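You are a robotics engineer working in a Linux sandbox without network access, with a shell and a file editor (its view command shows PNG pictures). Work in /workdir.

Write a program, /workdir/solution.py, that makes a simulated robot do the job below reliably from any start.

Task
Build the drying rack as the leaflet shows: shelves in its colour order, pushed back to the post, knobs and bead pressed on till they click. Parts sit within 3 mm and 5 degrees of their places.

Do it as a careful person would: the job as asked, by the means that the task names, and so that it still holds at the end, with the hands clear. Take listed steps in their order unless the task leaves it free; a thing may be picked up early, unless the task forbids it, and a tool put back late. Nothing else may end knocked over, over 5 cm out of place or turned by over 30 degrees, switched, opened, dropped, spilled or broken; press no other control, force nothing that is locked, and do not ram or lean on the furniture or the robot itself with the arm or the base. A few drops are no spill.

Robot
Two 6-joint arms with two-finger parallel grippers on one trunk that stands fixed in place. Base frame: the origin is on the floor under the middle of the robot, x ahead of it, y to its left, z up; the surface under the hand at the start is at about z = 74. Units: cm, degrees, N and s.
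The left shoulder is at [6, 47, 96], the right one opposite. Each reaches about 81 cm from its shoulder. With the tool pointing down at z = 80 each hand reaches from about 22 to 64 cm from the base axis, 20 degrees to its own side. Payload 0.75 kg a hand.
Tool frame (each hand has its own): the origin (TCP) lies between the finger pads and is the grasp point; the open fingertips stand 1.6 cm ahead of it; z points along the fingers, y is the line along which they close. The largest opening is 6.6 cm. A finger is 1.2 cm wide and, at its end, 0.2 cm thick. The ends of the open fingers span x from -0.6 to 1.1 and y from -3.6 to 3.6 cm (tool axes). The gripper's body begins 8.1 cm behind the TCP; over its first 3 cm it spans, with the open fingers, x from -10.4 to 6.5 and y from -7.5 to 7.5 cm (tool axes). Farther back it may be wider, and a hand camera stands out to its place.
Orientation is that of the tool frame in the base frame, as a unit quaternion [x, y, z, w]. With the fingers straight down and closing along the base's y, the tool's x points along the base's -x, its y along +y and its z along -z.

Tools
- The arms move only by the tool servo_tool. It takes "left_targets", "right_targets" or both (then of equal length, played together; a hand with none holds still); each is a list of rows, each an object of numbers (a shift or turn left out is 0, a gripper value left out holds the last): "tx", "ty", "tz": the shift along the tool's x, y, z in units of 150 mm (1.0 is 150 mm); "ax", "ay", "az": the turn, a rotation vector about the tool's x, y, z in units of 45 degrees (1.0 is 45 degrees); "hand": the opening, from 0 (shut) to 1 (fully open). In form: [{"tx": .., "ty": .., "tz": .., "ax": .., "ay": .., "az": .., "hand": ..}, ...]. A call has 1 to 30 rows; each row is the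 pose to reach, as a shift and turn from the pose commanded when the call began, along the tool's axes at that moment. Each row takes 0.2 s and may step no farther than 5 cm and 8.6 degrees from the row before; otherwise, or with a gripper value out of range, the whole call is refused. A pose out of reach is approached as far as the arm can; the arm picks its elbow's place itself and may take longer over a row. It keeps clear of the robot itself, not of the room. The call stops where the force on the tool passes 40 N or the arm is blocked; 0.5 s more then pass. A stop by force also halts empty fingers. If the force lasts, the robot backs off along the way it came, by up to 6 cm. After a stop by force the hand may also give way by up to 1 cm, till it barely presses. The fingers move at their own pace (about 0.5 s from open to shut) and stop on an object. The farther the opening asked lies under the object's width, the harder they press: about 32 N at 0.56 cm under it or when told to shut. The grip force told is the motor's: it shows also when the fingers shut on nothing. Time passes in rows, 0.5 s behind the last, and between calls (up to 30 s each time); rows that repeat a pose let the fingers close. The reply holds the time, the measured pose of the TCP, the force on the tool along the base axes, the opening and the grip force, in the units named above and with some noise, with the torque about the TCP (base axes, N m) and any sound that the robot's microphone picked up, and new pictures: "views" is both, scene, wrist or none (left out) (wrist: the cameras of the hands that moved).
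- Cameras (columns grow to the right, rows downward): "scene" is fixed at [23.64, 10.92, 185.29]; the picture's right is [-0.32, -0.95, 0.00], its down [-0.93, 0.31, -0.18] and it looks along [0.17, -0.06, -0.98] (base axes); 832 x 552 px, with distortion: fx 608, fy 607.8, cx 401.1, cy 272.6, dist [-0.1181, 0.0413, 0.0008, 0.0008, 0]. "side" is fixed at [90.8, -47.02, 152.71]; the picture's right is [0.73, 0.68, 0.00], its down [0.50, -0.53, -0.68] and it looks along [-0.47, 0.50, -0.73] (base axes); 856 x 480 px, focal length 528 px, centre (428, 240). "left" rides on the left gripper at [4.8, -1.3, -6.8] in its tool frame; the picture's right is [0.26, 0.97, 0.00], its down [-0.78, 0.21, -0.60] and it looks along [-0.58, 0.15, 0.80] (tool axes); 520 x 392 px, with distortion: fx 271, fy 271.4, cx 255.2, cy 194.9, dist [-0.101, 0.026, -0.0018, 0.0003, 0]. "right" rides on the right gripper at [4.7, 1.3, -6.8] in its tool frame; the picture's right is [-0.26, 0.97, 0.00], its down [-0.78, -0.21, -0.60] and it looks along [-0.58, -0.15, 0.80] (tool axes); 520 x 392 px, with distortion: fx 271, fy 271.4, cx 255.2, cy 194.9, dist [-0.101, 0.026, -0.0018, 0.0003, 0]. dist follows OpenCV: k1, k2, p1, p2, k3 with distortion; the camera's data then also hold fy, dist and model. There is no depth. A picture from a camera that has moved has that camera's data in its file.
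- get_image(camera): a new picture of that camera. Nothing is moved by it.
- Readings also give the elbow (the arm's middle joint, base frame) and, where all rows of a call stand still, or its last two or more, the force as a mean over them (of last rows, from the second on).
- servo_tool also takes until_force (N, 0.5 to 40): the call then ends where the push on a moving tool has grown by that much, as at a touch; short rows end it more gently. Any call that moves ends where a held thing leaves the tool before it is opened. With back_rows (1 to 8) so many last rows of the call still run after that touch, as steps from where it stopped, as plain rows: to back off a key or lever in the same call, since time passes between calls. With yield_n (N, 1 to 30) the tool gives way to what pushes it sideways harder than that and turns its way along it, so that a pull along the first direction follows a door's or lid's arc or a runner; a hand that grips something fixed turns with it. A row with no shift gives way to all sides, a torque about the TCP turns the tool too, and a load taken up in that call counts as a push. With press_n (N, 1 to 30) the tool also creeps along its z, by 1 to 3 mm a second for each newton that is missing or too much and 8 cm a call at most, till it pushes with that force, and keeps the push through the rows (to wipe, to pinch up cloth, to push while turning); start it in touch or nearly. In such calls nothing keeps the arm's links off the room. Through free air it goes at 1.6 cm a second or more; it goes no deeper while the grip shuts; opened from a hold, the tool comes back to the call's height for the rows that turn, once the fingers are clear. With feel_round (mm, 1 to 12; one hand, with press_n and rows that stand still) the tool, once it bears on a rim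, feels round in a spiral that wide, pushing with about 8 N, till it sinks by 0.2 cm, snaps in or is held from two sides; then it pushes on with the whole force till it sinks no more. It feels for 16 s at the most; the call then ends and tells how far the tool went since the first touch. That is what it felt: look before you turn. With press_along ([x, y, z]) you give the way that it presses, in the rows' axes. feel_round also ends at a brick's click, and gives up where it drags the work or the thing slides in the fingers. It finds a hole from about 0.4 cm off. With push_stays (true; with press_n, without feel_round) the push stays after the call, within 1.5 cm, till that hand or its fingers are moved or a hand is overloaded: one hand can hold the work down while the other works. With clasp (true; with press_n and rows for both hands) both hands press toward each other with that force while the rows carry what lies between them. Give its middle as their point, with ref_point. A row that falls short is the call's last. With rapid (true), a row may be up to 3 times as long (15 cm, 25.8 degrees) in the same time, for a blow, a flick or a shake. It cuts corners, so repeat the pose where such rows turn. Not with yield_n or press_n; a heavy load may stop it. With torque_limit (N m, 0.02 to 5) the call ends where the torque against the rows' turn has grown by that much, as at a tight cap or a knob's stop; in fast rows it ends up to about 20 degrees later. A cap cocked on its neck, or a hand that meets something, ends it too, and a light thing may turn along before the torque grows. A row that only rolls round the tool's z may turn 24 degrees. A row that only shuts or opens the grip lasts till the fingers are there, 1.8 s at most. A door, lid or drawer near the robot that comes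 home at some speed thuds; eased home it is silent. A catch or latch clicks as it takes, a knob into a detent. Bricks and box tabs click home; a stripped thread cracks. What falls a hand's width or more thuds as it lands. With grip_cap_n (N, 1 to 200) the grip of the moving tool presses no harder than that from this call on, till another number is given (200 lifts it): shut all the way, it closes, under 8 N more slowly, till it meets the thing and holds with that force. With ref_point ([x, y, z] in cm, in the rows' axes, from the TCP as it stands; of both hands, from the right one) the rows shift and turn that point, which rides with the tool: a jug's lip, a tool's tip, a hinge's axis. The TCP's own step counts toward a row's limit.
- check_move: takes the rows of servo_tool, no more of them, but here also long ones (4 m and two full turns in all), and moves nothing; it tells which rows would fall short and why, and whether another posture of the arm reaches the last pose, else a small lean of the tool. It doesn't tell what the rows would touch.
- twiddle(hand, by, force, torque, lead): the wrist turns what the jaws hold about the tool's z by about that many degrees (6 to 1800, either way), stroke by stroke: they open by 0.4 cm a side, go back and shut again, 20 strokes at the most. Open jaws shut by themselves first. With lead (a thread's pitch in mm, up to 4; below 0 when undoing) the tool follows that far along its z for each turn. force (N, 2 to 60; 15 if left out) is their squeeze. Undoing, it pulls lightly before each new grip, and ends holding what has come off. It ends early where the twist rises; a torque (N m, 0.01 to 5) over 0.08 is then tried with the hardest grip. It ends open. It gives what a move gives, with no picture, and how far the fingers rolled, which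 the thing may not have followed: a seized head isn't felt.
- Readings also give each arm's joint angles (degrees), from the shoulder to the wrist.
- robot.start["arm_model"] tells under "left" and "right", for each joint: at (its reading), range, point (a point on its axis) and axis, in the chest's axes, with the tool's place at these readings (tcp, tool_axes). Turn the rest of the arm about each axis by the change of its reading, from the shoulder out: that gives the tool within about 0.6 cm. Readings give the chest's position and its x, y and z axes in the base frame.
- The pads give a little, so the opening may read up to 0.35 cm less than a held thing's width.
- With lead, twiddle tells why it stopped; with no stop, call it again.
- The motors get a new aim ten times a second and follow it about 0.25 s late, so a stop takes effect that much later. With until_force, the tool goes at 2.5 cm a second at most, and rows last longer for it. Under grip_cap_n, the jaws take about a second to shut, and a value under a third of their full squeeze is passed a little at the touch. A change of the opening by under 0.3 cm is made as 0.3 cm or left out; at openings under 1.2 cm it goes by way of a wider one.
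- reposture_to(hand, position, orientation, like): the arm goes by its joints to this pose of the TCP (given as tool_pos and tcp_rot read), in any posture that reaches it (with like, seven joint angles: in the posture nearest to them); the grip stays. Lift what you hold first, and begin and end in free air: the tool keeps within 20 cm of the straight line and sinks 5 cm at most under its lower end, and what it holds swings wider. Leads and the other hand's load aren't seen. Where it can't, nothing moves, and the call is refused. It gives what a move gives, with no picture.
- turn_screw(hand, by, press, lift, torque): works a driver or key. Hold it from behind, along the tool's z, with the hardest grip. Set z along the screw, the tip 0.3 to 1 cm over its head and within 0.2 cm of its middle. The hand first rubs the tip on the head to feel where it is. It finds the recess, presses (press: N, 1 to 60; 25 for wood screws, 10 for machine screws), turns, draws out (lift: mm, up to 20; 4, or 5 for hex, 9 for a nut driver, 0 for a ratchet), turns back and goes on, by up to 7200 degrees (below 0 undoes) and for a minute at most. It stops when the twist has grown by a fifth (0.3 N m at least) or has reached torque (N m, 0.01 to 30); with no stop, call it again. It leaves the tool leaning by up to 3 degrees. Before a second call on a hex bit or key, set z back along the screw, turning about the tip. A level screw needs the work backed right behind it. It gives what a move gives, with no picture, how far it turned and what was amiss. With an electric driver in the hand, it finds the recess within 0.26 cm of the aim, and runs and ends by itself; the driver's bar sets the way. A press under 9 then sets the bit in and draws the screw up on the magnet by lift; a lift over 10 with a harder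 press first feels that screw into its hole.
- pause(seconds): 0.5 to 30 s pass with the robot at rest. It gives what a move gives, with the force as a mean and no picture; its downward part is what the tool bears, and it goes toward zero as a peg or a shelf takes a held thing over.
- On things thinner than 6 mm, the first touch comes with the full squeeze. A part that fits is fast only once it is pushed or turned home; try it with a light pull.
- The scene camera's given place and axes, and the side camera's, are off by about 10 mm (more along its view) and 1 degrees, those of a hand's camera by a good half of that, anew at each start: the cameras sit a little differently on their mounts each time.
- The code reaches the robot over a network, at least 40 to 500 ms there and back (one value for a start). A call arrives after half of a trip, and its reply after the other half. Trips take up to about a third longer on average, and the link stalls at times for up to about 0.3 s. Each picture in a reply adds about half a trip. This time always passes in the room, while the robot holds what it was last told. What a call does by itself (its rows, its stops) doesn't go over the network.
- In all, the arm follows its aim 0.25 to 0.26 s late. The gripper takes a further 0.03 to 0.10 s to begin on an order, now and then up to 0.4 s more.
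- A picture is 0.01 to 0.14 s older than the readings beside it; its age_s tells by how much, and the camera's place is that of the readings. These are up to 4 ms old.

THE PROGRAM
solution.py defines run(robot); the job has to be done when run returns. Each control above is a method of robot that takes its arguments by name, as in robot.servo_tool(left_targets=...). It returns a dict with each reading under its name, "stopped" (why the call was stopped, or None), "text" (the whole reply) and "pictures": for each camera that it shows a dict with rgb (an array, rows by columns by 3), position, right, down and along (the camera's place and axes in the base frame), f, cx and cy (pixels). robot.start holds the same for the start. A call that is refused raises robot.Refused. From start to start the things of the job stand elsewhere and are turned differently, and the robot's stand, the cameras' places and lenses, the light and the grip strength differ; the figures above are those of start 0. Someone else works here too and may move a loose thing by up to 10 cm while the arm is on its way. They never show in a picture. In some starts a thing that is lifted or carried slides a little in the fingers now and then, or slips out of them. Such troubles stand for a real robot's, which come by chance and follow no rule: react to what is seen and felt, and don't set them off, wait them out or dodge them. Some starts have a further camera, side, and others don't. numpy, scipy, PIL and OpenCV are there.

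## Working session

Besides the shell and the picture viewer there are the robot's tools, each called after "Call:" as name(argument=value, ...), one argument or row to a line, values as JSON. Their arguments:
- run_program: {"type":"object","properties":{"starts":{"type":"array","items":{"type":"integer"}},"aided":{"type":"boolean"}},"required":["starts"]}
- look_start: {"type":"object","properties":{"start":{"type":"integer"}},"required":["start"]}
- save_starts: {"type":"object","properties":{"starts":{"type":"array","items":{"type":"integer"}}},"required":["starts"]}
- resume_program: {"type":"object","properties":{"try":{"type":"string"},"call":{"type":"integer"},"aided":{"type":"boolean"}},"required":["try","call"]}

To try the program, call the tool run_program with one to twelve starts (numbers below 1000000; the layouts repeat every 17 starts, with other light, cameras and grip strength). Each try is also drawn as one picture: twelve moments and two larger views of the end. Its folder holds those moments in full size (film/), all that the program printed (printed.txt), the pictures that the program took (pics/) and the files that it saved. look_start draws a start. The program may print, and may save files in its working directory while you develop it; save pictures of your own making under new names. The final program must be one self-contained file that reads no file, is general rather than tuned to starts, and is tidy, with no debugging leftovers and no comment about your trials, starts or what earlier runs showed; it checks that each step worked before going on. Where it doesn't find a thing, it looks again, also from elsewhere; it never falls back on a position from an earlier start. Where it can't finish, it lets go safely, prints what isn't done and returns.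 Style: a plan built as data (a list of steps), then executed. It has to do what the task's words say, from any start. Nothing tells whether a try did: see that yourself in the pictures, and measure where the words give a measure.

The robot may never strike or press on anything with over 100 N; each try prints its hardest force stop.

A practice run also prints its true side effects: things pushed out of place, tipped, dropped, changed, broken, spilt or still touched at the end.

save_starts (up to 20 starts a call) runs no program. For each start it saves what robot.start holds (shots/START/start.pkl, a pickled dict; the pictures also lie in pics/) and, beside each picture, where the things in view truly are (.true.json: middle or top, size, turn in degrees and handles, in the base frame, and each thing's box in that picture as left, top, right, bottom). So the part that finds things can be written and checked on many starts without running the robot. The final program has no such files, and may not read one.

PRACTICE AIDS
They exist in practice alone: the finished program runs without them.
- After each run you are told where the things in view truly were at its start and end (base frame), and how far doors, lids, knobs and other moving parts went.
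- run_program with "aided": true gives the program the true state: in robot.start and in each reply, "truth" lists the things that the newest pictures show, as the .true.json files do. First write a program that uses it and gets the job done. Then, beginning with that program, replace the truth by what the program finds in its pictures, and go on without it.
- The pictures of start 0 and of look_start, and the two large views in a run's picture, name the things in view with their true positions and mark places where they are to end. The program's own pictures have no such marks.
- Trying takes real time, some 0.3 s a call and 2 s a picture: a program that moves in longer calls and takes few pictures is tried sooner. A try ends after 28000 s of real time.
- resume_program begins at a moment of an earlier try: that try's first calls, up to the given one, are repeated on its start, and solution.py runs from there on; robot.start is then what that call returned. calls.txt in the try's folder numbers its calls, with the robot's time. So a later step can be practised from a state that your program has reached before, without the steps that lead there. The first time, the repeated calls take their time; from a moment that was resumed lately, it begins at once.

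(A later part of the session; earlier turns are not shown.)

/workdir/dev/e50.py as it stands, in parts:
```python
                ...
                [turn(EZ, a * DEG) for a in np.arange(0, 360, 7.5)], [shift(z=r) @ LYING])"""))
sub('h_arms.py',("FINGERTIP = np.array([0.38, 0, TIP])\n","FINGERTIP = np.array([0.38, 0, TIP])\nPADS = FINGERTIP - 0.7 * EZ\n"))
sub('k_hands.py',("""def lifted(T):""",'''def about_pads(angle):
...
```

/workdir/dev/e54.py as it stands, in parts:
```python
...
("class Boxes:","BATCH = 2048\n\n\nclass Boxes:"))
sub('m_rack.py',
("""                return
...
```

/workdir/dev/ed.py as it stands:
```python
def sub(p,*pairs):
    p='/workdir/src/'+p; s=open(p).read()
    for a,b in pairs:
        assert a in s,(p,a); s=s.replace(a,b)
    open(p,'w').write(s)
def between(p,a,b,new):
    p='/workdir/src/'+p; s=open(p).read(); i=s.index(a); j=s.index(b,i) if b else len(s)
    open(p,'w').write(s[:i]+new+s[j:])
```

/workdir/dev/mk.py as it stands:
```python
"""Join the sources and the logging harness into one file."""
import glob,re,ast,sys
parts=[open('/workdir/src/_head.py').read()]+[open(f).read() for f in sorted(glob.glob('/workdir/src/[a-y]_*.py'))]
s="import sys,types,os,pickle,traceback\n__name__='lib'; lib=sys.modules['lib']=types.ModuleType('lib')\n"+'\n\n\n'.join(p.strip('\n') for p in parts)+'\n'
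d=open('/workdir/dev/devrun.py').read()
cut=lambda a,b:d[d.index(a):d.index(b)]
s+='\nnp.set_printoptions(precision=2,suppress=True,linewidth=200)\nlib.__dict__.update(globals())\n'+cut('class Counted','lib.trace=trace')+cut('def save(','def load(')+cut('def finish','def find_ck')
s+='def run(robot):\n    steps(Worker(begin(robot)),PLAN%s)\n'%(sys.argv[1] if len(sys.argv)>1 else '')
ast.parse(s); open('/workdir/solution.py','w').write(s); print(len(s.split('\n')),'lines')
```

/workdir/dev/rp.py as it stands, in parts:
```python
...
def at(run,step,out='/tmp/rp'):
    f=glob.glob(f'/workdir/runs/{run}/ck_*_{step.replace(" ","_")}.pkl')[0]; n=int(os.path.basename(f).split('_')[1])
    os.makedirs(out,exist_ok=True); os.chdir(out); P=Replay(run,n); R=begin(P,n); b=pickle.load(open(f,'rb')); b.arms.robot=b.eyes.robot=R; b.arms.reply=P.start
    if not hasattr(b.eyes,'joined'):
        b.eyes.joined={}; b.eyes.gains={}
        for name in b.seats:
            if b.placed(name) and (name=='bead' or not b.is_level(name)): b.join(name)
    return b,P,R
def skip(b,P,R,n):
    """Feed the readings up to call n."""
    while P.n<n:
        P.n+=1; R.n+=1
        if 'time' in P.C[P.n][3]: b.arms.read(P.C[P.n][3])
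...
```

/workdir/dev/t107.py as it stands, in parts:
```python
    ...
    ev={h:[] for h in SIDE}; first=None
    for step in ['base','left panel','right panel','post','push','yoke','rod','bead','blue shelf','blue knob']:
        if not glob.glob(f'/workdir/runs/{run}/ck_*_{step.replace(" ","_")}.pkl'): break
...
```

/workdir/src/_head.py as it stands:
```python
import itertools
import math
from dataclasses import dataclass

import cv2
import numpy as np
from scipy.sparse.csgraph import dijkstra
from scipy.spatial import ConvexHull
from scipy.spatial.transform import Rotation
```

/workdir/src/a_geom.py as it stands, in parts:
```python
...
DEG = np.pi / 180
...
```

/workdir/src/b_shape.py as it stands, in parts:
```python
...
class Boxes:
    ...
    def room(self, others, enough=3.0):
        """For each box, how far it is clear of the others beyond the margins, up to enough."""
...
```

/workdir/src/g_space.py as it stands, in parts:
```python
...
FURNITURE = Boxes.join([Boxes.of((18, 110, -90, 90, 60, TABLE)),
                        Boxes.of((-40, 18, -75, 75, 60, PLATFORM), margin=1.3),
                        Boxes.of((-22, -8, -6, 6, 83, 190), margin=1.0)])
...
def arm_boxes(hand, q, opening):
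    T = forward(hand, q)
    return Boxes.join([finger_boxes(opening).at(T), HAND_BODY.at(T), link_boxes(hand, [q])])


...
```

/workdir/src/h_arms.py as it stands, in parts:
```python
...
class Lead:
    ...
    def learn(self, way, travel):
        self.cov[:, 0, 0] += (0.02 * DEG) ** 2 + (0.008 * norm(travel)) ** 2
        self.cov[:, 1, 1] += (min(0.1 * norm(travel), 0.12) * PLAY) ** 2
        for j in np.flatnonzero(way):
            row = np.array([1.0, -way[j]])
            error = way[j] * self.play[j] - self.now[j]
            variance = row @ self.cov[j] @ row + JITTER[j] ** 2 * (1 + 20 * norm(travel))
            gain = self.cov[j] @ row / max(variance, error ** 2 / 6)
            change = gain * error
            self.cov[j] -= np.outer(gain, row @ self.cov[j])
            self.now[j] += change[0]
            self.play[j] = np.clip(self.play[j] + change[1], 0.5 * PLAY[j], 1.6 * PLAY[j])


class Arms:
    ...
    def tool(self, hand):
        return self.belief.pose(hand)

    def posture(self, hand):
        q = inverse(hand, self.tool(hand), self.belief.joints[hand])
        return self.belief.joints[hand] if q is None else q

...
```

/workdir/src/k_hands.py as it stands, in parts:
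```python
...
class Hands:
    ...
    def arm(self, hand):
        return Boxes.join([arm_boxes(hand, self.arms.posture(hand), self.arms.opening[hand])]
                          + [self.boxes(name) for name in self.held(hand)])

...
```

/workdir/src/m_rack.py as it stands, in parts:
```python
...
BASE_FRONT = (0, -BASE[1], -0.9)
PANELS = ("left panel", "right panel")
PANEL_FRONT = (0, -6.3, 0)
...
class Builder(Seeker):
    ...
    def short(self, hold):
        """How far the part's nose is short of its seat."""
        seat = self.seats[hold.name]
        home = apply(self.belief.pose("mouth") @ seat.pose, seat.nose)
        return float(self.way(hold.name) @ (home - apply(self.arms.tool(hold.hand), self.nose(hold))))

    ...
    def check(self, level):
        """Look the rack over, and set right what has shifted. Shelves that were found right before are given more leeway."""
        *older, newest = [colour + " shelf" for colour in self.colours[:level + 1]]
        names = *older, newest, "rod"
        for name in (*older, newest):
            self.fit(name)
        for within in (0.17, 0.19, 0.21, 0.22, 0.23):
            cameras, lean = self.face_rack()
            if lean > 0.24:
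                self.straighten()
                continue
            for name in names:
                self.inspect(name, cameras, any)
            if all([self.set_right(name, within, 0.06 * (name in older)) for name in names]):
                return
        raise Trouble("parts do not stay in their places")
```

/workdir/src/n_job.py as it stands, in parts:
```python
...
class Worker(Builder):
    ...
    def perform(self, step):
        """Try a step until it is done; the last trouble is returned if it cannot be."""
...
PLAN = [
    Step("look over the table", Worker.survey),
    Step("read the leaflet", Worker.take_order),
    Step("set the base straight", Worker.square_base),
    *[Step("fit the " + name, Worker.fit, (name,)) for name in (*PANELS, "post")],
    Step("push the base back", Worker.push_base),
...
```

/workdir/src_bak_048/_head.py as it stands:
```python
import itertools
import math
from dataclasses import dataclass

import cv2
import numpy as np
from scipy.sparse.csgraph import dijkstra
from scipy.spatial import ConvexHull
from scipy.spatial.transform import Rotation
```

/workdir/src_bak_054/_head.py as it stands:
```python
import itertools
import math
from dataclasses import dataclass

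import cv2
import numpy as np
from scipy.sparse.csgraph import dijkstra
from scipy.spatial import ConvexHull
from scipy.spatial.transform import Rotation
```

```bash
cd /workdir/dev; cat > t110.py <<'EOF'
from rp import *
b,P,R=at('054_start140','blue knob'); skip(b,P,R,455)
h='left'; q=b.arms.posture(h); print(q/DEG,b.arms.tool(h), b.arms.tool('right')[:3,3], b.arms.posture('right')/DEG)
A=arm_boxes(h,q,2); 
for k in range(3): print(k,A.room(FURNITURE[k:k+1],20)[16:])
print(A.room(b.arm('right'),20)[16:])
EOF
python t110.py; grep -l "would meet" ../runs/0[45]*/log.txt; grep -h "TROUBLE.*would meet" ../runs/0[45]*/log.txt | cut -c1-170
```

```text
[-66.3   42.14  82.94  29.12  48.57  95.02] [[ 0.92  0.01  0.4  33.75]
 [ 0.01 -1.   -0.    1.93]
 [ 0.4   0.01 -0.92 78.68]
 [ 0.    0.    0.    1.  ]] [42.07 -8.07 88.08] [28.31 38.16 88.84 70.8  65.54 60.42]
0 [ 9 10  9 11 14  8 15 17]
1 [ 8 12  6  3  6  0  4  7]
2 [20 20 20 20 20 20 20 20]
[ 5  6  8 13  7 13 20 10]
../runs/048_start120/log.txt
../runs/054_start140/log.txt
 421  588.0 TROUBLE the move was hindered: row 4 (row 4: the arm would meet the other arm; short by 1.4 cm and 1.0 degrees)
 456  624.1 TROUBLE the move was hindered: row 2 (row 2: the arm would meet the robot's body; short by 0.4 cm and 1.0 degrees)
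```

```bash
cd /workdir/dev; cat > e55.py <<'EOF'
from ed import *
sub('h_arms.py',("(0.02 * DEG) ** 2 + (0.008","(0.05 * DEG) ** 2 + (0.008"),("error ** 2 / 6)","error ** 2 / 12)"))
sub('m_rack.py',("0.06 * (name in older)","0.04 * (name in older)"))
EOF
python e55.py; cat t94.py | head -30; cat > t111.py <<'EOF'
from rp import *
import resource
rss=lambda:resource.getrusage(0).ru_maxrss//1000
for run,step in(('054_start138','blue knob'),('054_start138','right panel'),('054_start152','blue shelf'),('054_start152','bead')):
    b,P,R=at(run,step); t=time.process_time()
    try: b.perform(PLAN[[short(s) for s in PLAN].index(step)])
    except AssertionError as e: print(e)
    print(run,step,rss(),'MB %.0f s'%(time.process_time()-t))
EOF
python t111.py
```

```text
"""The survey on recorded pictures: errors and margins."""
from rp import *
import re
runs={}
for f in sorted(glob.glob('/workdir/runs/*/ck_000_survey.pkl')):
    d=os.path.dirname(f)
    if os.path.exists(d+'/calls.pkl') and os.path.exists(d+'/pics/000_scene.json'): runs[int(d.split('start')[1])]=os.path.basename(d)
part,of=int(sys.argv[1]),int(sys.argv[2]); only=[int(a) for a in sys.argv[3:]]
TP={}
for s in (only or sorted(runs)[part::of]):
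    run=runs[s]; os.makedirs('/tmp/sv/%d'%s,exist_ok=True); os.chdir('/tmp/sv/%d'%s)
    old=pickle.load(open(f'/workdir/runs/{run}/ck_000_survey.pkl','rb'))
    C={c[0]:c for c in pickle.load(open(f'/workdir/runs/{run}/calls.pkl','rb'))}
    n=min(k for k,c in C.items() if c[1]=='get_image' and c[2]['camera']=='scene')
    P=Replay(run,n-1); R=begin(P,n-1)
    def p0(cam):
        p=json.load(open(f'{P.d}/pics/000_{cam}.json')); p['rgb']=cv2.imread(f'{P.d}/pics/000_{cam}.png')[...,::-1].copy(); return p
    R.start=P.start=dict(P.start,pictures={'scene':p0('scene')},arm_model=pickle.load(open('/workdir/shots/0/start.pkl','rb'))['arm_model'])
    b=Worker(R)
    for h in SIDE: b.belief.put(h+' camera',CAMERA_MOUNT[h],spread(0.03,0.25),h)
    finds=[]; spots={}
    b.stand_aside=lambda:None; b.watch=b.rest=lambda *a:False; b.find=finds.append
    def tr(kind,*a):
        if kind=='spot': spots[a[1]]=a[2]
        devrun.trace(kind,*a)
    lib.trace=tr; t0=time.time()
    try: b.survey()
    except Exception as e: finds.append(repr(e))
    T=TP.setdefault(s%17,None) or true_poses(s%17); TP[s%17]=T
    names=[k for k in T if k in b.belief.local]
054_start138 blue knob 197 MB 7 s
fit the right panel: the right panel is not where it was
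('diverged', 97, 'servo_tool', 'get_image')
054_start138 right panel 268 MB 2 s
slide shelf 1 in: the blue shelf is not where it was
054_start152 blue shelf 269 MB 6 s
press the bead on: the bead is not where it was
054_start152 bead 269 MB 4 s
```

```bash
cd /workdir; cat src/l_seek.py
```

```text
# ------------------------------------------------------- looking for things

LOOKOUTS = [(x, y * side, TABLE) for y in (14, 44) for x in (40, 60) for side in SIDE.values()]
GUESSED = spread((0.4, 0.4, 0.6), (3, 3, 2.5))
LIES = [np.eye(3)] + [about(2, yaw * DEG) @ about(0, tilt * DEG) for tilt, step in ((22, 60), (90, 15))
                      for yaw in range(0, 360 if tilt < 90 else 180, step)]


class Seeker(Hands):
    """Finds things: at the start, and when they have been moved or have fallen."""

    def __init__(self, robot):
        super().__init__(robot)
        self.overhead = [camera for camera in ("scene", "side") if camera in robot.start["pictures"]]
        self.decoys, self.lost, self.unexamined = [], set(), set()

    def free_hands(self, point):
        """The hands that hold nothing, the nearest to a point first."""
        return sorted((hand for hand in SIDE if not self.held(hand)), key=lambda hand: norm(point - shoulder(hand)))

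    def stand_aside(self):
        for hand in self.free_hands(np.zeros(3)):
            self.rest(hand, ASIDE)

    def approach(self, points, far, *wishes):
        """Bring some hand's camera to where it sees the points, and tell which."""
        for hand in self.free_hands(np.reshape(points, (-1, 3)).mean(0)):
            self.make_way(hand, [pose(np.reshape(points, (-1, 3)).mean(0) + EZ * far / 2, UPSIDE_DOWN[:3, :3])])
            if self.watch(hand, points, far, *wishes):
                return hand
        return None

    def pictures(self, name, *places):
        """Pictures to search for a thing: from above with the arms aside, then from the hands, over some places and all about.

        While something tall may stand anywhere, the hands stay high.
        """
        for camera in self.overhead * 2:
            self.stand_aside()
            yield camera, self.eyes.picture(camera)
        for place in (*places, *LOOKOUTS):
            hand = self.approach(np.array(place), 28, -EZ, [UNSEEN] * (name in ("base", *SOCKETS, *BOARDS)))
            if hand:
                yield hand, self.eyes.picture(hand)

    def guesses(self, camera, view, name):
        """Where a picture may show a thing that lies about: how likely each pose is, and the pose."""
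        eye, kind = self.belief.pose(camera + " camera"), KINDS[name]
        if name == "leaflet":
            return [(1.0, sweep_leaflet(view, eye))]
        if name in BOARDS:
            found = sweep_outline(view, eye, name, np.eye(4), (FACING - 0.5, FACING + 0.5), 6)
            return [(score, moved(T, EZ * TABLE)) for score, T in found if T[1, 3] * SIDE[name.split()[0]] > 0]
        if is_small(name):
            found = sweep_colour(view, eye, name, 8)
        else:
            flip = shift(*kind.shape.centre) @ turn(EX if name == "rod" else EZ, np.pi) @ shift(*-kind.shape.centre)
            found = [(score, T @ other) for rest in kind.rests for score, T in sweep_outline(view, eye, name, rest, (0, 2 * np.pi), 4)
                     for other in ([np.eye(4), flip] if name in ("base", "rod", *COLOURED) else [np.eye(4)])]
            if name in HOLDERS:
                found.append((0.4, moved(self.belief.pose(HOLDERS[name][0]) @ HOLDERS[name][1], -EZ * (TABLE + BOARD))))
        others = Boxes.join(self.boxes(n) for n in self.things() if n not in BOARDS and not self.belief.rides(n, name)
                            and (not is_small(name) or n == "leaflet" or n.split()[0] == name.split()[0]))
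        kept = []
        for score, T in found:
            place = apply(T, kind.shape.centre) * [1, 1, 0]
            place[2] = self.ground(place)
            if not others.hides(eye[:3, 3], place[None], 0.3 * is_small(name))[0]:
                score -= 0.5 * sum(norm((place - decoy)[:2]) < 2.0 for other, decoy in self.decoys if other == name)
                kept.append((score - 0.5 * self.clutter.hides(eye[:3, 3], place[None], 2.0)[0], moved(T, EZ * place[2])))
        return kept

    def spot(self, camera, view, name, least=0.15):
        """Search a picture for a thing, and take it into the belief if it is there."""
        belief, eye = self.belief, camera + " camera"
        found, back, known = self.guesses(camera, view, name), inv(belief.pose(eye)), name in belief.local
        if not is_small(name):
            axes, (shape, screens) = twice(back[:3, :3]), self.eyes.model(camera, name)
            cov = axes @ GUESSED @ axes.T * (6 if name == "leaflet" else 1)
            found += [(0.4, belief.pose(name))] if known else []
            fits = [(score, fit_shape(view, shape, back @ T, cov, screens)) for score, T in found]
            found = [(score * 0.5 + match.support - 0.65 + 0.3 * ("shelf" in name and tongue_shows(view, name, match.pose))
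                      + (name in BOARDS and not known and kit_shows(view, name, match.pose) - 0.4),
                      belief.pose(eye) @ match.pose) for score, match in fits
                     if match is not None and match.support > SURE and len(match.points) > 30 and score > 0.15]
        score, T = max(found, key=lambda item: item[0], default=(-np.inf, None))
        trace("spot", camera, name, sorted([round(float(s), 2) for s, _ in found])[::-1][:3], T)
        if score < least * is_small(name):
            return False
        belief.put(name, back @ T, spread(0.5, 1) if is_small(name) else spread(1.0, 2), eye)
        belief.attach(name, None)
        if name in ("base", "leaflet", *BOARDS):
            level = flat(*T[:2, 3], TABLE + KINDS[name].rests[0][2, 3], yaw_of(T))
            belief.assume(None, name, level, FLAT * (25 if name == "leaflet" else 1))
        elif "shelf" in name and T[2, 3] < TABLE + 2:
            under = self.ground(apply(T, KINDS[name].shape.corners))
            level = flat(*T[:2, 3], under.max(), yaw_of(T))
            belief.assume(None, name, level, spread((50, 50, 0.08), (1, 1, 500)) * (36 if known else 9 if np.ptp(under) else 1))
        if is_small(name):
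            self.unexamined.add(name)
        else:
            self.eyes.see(camera, view, name)
        return True

    def find(self, name):
        """Look for a thing until it is found, first where it last was."""
        last = [apply(self.belief.pose(name), KINDS[name].shape.centre)[:2].tolist() + [TABLE]] if name in self.belief.local else []
        for camera, view in self.pictures(name, *last):
            if self.spot(camera, view, name) and (self.examine(name) if is_small(name) else not last or self.confirm(name)):
                return
        raise Trouble("the %s cannot be found" % name)

    def locate(self, name):
        """Make sure of how a thing lies, if it has not been seen yet or only from afar. It is no clutter itself."""
        if name not in self.belief.local or (name in self.unexamined and not self.examine(name)):
            self.find(name)
        self.clutter = self.clutter[self.clutter.room(self.boxes(name)) > 1.5]

    def confirm(self, name):
        """Look at a thing from near by; False if it is not there."""
        T, shape = self.belief.pose(name), KINDS[name].shape
        hand = name not in ("leaflet", *BOARDS) and self.approach(apply(T, shape.corners[::len(shape.corners) // 6]), 24)
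        if hand and self.eyes.verdicts(hand, name)[name] is False:
            self.decoys.append((name, apply(T, shape.centre)))
            return False
        return True

    def survey(self):
        """See where everything is. Knobs that are hidden now are looked for when their turn comes."""
        belief = self.belief
        self.stand_aside()
        view = self.eyes.picture("scene")
        hidden = [name for name in ("leaflet", *BOARDS, "base", *[colour + " shelf" for colour in COLOURS])
                  if not self.spot("scene", view, name)]
        for name in hidden:
            self.find(name)
        for name, (board, T) in HOLDERS.items():
            belief.put(name, T, spread((0.15, 0.15, 0.05), (0.5, 0.5, 1.5)), board)
            belief.attach(name, None)
        for name in HOLDERS:
            if not is_small(name) and self.eyes.see("scene", view, name) is False:
                belief.loosen(name, SHIFTED)
        self.note_clutter(view)
        for colour in COLOURS:
            self.spot("scene", view, colour + " knob", 0.55)
        self.fixed = [FURNITURE]
        for hand in SIDE:
            if self.watch(hand, apply(belief.pose("base"), KINDS["base"].shape.corners[::3]), 26):
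                self.eyes.look(hand, "base", hand + " board")
            self.rest(hand)

    def review(self):
        """The loose things that a picture from above shows to be gone from their places."""
        self.stand_aside()
        view = self.eyes.picture("scene")
        return [name for name in self.things() if self.belief.parent[name] is None and name != "leaflet"
                and not is_small(name) and "panel" not in name and self.eyes.see("scene", view, name) is False]

    def note_clutter(self, view):
        """Mind what else lies on the table, beyond the boards."""
        eye = self.belief.pose("scene camera")
        places = clutter_in(view, eye)
        left, right = [self.belief.pose(board)[1, 3] for board in BOARDS]
        known = Boxes.join([self.boxes(name) for name in self.things()] + [self.arm(hand) for hand in SIDE])
        places = places[~known.hides(eye[:3, 3], places, 2.0) & (np.abs(places[:, 0] - 55) < 26)
                        & ((places[:, 1] > left + BOARD_HALF[0] + 2) | (places[:, 1] < right - BOARD_HALF[0] - 2))]
        places = places[(np.linalg.norm(places[:, None] - places, axis=2) < 6).sum(1) > 2]
        self.clutter = Boxes.of(*[(x - 2, x + 2, y - 2, y + 2, TABLE, TABLE + 9) for x, y, _ in places])

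    def read_leaflet(self):
        """The colours of the shelves from the lowest up."""
        for camera in (*self.overhead, *SIDE):
            if camera in SIDE:
                T = self.belief.pose("leaflet") @ LEANING
                self.rest(OTHER[camera])
                self.watch(camera, apply(T, ICONS), 32, -T[:3, 2])
            view = self.eyes.picture(camera)
            if self.eyes.see(camera, view, "leaflet"):
                order = colour_order(view, self.belief.pose("leaflet", camera + " camera"))
                if order:
                    return order
        raise Trouble("the leaflet cannot be read")

    def close_up(self, name, way):
        """Look at a small round part from near by: for each way that it may lie, how well that fits, and the fit."""
        belief, middle = self.belief, self.belief.pose(name)[:3, 3]
        hand = self.approach(middle + np.array([(0, 0, 0.9), (1, 0, 0), (-1, 0, 0), (0, 1, 0), (0, -1, 0)]), 16, way)
        if not hand:
            return None
        view, eye = self.eyes.picture(hand), hand + " camera"
        self.eyes.see(hand, view, min(BOARDS, key=lambda board: norm(belief.pose(board)[:3, 3] - middle)))
        spots = [T[:3, 3] + EZ * TABLE for score, T in sweep_colour(view, belief.pose(eye), name, 4) if score > 0.2]
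        middle = min(spots, key=lambda spot: norm(spot - middle), default=None)
        if middle is None or norm(middle - belief.pose(name)[:3, 3]) > 5:
            return None
        back, screens = inv(belief.pose(eye)), self.eyes.screens(hand, [name])
        sight = middle + EZ * 0.4 - belief.pose(eye)[:3, 3]
        middle = middle + EZ * 0.4 + sight / sight[2] * (self.ground(middle) - TABLE - 0.3)
        fits = [fit_shape(view, KINDS[name].shape, back @ pose(middle, R), spread(0.3, 5), screens, 2) for R in LIES]
        scores = np.array([(m.support - 0.004 * m.cost + overlap(view, name, m.pose)) / 2 if m else 0 for m in fits])
        trace("note", "fits %s" % scores)
        return (hand, view, scores, fits) if scores.max() > 0.62 else None

    def examine(self, name):
        """See how a small round part lies and at which end its hole is; False if it is not there."""
        belief, looks, way = self.belief, [], -EZ
        axes = np.array(LIES)[:, :, 2]
        for attempt in range(4):
            look = self.close_up(name, way)
            if not look and not looks:
                self.decoys.append((name, belief.pose(name)[:3, 3]))
                return False
            looks += [look] if look else []
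            scores = np.sum([scores for _, _, scores, _ in looks], axis=0) + 0.04 * (axes[:, 2] > 0.99)
            best = scores.argmax()
            slants = [unit(inv(fits[best].pose)[:3, 3])[2] if fits[best] else 0 for *_, fits in looks]
            clearest = np.abs(slants).argmax()
            _, view, _, fits = looks[clearest]
            flip = UPSIDE_DOWN if hole_shows(view, name, fits[best].pose) == (slants[clearest] > 0) else np.eye(4)
            if look and look[3][best]:
                hand, view, _, fits = look
                belief.put(name, fits[best].pose @ flip, spread(0.4, 5), hand + " camera")
                belief.attach(name, None)
                self.settle(name)
                self.eyes.see(hand, view, name)
            lead = scores[best] - scores[np.abs(axes @ axes[best]) < 0.75].max()
            trace("note", "lie %d lead %.2f slant %.2f" % (best, lead, slants[clearest]))
            if abs(slants[clearest]) > 0.55 and lead > 0.05:
                break
            outward = unit((belief.pose(name)[:3, 3] - shoulder(looks[0][0])) * [1, 1, 0])
            level = axes[best] * np.sign(axes[best] @ outward) if axes[best][2] < 0.5 else outward
            way = 3 * unit(level * (-1) ** attempt - 0.8 * EZ)
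        self.unexamined.discard(name)
        return True

    def settle(self, name):
        """Take it that a small round part lies on the table or a board, unless it is seen well above them."""
        T = self.belief.pose(name)
        upright = abs(T[2, 2]) > 0.7
        rest = self.ground(T[:3, 3]) + KINDS[name].shape.corners[:, 2 if upright else 0].max()
        if T[2, 3] < rest + 1.3:
            level = frame(np.r_[T[:2, 3], rest], EZ * np.sign(T[2, 2]) if upright else T[:3, 2] * [1, 1, 0], T[:3, 1] + 1e-6)
            tilted = gap(T, level)[1] > 12 * DEG
            self.belief.assume(None, name, level, spread((50, 50, 0.3), (8, 8, 500)) if tilted else spread((50, 50, 0.15), (2, 2, 500)))
```

```bash
cd /workdir && cp -r src src_bak_055 && cd dev && python mk.py && cd .. && wc -l solution.py src/*.py && ls runs | tail -15 && df -h /workdir | tail -1
```

```text
3462 lines
  3461 solution.py
     9 src/_head.py
   180 src/a_geom.py
   231 src/b_shape.py
    57 src/c_hand.py
   241 src/d_view.py
   178 src/e_parts.py
   161 src/f_belief.py
   125 src/g_space.py
   226 src/h_arms.py
   137 src/i_eyes.py
   167 src/j_find.py
   456 src/k_hands.py
   244 src/l_seek.py
   841 src/m_rack.py
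   116 src/n_job.py
  6830 total
051_start125
052_start109
053_start125
054_start136
054_start137
054_start138
054_start139
054_start140
054_start141
054_start142
054_start143
054_start144
054_start150
054_start151
054_start152
/dev/vda        252G   16G   66G  19% /
```

```bash
cd /workdir && cat src/n_job.py
```

```text
# ------------------------------------------------------------------- the job

ATTEMPTS = 10


class Worker(Builder):
    """Carries out steps, and after a trouble gets to where the step can be tried again."""

    def perform(self, step):
        """Try a step until it is done; the last trouble is returned if it cannot be."""
        trouble, self.latest = None, None
        for attempt in range(ATTEMPTS):
            try:
                if trouble:
                    self.recover(trouble, attempt)
                step.action(self, *step.arguments)
                return None
            except Trouble as new:
                trouble = new
                print("%s: %s" % (step.text, trouble))
                trace("trouble", trouble)
        return trouble

    def recover(self, trouble, attempt):
        """Free the hands, and find again what has fallen or been moved. Every third time, start with a new hold."""
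        if isinstance(trouble, Missing):
            self.lost.add(trouble.name)
        if self.latest and attempt > 1:
            self.failed.append(self.latest)
        if attempt > 2:
            self.clutter = Boxes.of()
        for hand in self.free_hands(np.zeros(3)):
            self.venture(self.retreat, hand)
        for hold in list(self.holds.values()):
            self.rescue(hold, hold.name not in SOCKETS and (attempt % 3 == 0 or bool(self.lost - {"base"})))
        if self.lost:
            self.lost.update(self.review())
        for name in sorted(self.lost, key=lambda name: (name not in BOARDS, name != "base")):
            self.find(name)
            self.lost.remove(name)

    def retreat(self, hand):
        """Draw an empty hand back from whatever it is close to."""
        if self.space(hand, self.arms.opening[hand]).room([self.arms.posture(hand)])[0] < 1.0:
            self.arms.grip(hand, self.arms.opening[hand] + 0.6)
            self.arms.line(hand, backed(self.arms.tool(hand), HOVER * 0.75), 1.0, free=False)
        self.arms.grip(hand, OPEN)

    def rescue(self, hold, put_down):
        """See what has become of a held thing, draw it out of its seat, and put it down if that is wanted."""
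        name, hand, belief = hold.name, hold.hand, self.belief
        if name in self.clicked:
            return self.leave(hold, [hand], True)
        gone = self.arms.grip(hand, 0) < min(0.5, hold.grip.width - 0.4)
        if gone or name == "base":
            inside = self.engaged and self.short(hold) < self.seats[name].gates[0].short
            self.engaged = None
            self.let_go(hold, self.seats[name].parent if inside else None)
            self.arms.grip(hand, OPEN)
            self.lost.add(name)
            return
        if self.engaged:
            self.engaged = None
            self.draw_out(hold)
        belief.loosen(name, self.eyes.in_fingers(name, SLIPPED * 2))
        if not self.eyes.look(hand, name) or put_down:
            self.put_aside(hold)

    @staticmethod
    def venture(action, *arguments):
        """Do something that can be done without."""
        try:
            action(*arguments)
        except Trouble as trouble:
            print("while getting clear: %s" % trouble)

    def give_up(self):
        """Let go safely, and take the hands away."""
        for hold in list(self.holds.values()):
            self.venture(self.rescue, hold, True)
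        for hand in self.free_hands(np.zeros(3)):
            self.venture(self.retreat, hand)
            self.venture(self.rest, hand, ASIDE)


@dataclass
class Step:
    text: str
    action: object
    arguments: tuple = ()


PLAN = [
    Step("look over the table", Worker.survey),
    Step("read the leaflet", Worker.take_order),
    Step("set the base straight", Worker.square_base),
    *[Step("fit the " + name, Worker.fit, (name,)) for name in (*PANELS, "post")],
    Step("push the base back", Worker.push_base),
    *[Step("fit the " + name, Worker.fit, (name,)) for name in ("yoke", "rod")],
    Step("press the bead on", Worker.fit_bead),
    Step("make room for the shelves", Worker.push_base),
    *[step for level in range(len(RAILS)) for step in (Step("slide shelf %d in" % (level + 1), Worker.fit_shelf, (level,)),
                                                       Step("press knob %d on" % (level + 1), Worker.fit_knob, (level,)),
                                                       Step("check the rack up to shelf %d" % (level + 1), Worker.check, (level,)))],
    Step("take the hands away", Worker.stand_aside),
]


def run(robot):
    worker = Worker(robot)
    for number, step in enumerate(PLAN):
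        if worker.perform(step):
            worker.give_up()
            print("Not done: " + "; ".join(left.text for left in PLAN[number:]))
            return
    print("The rack is built.")
```

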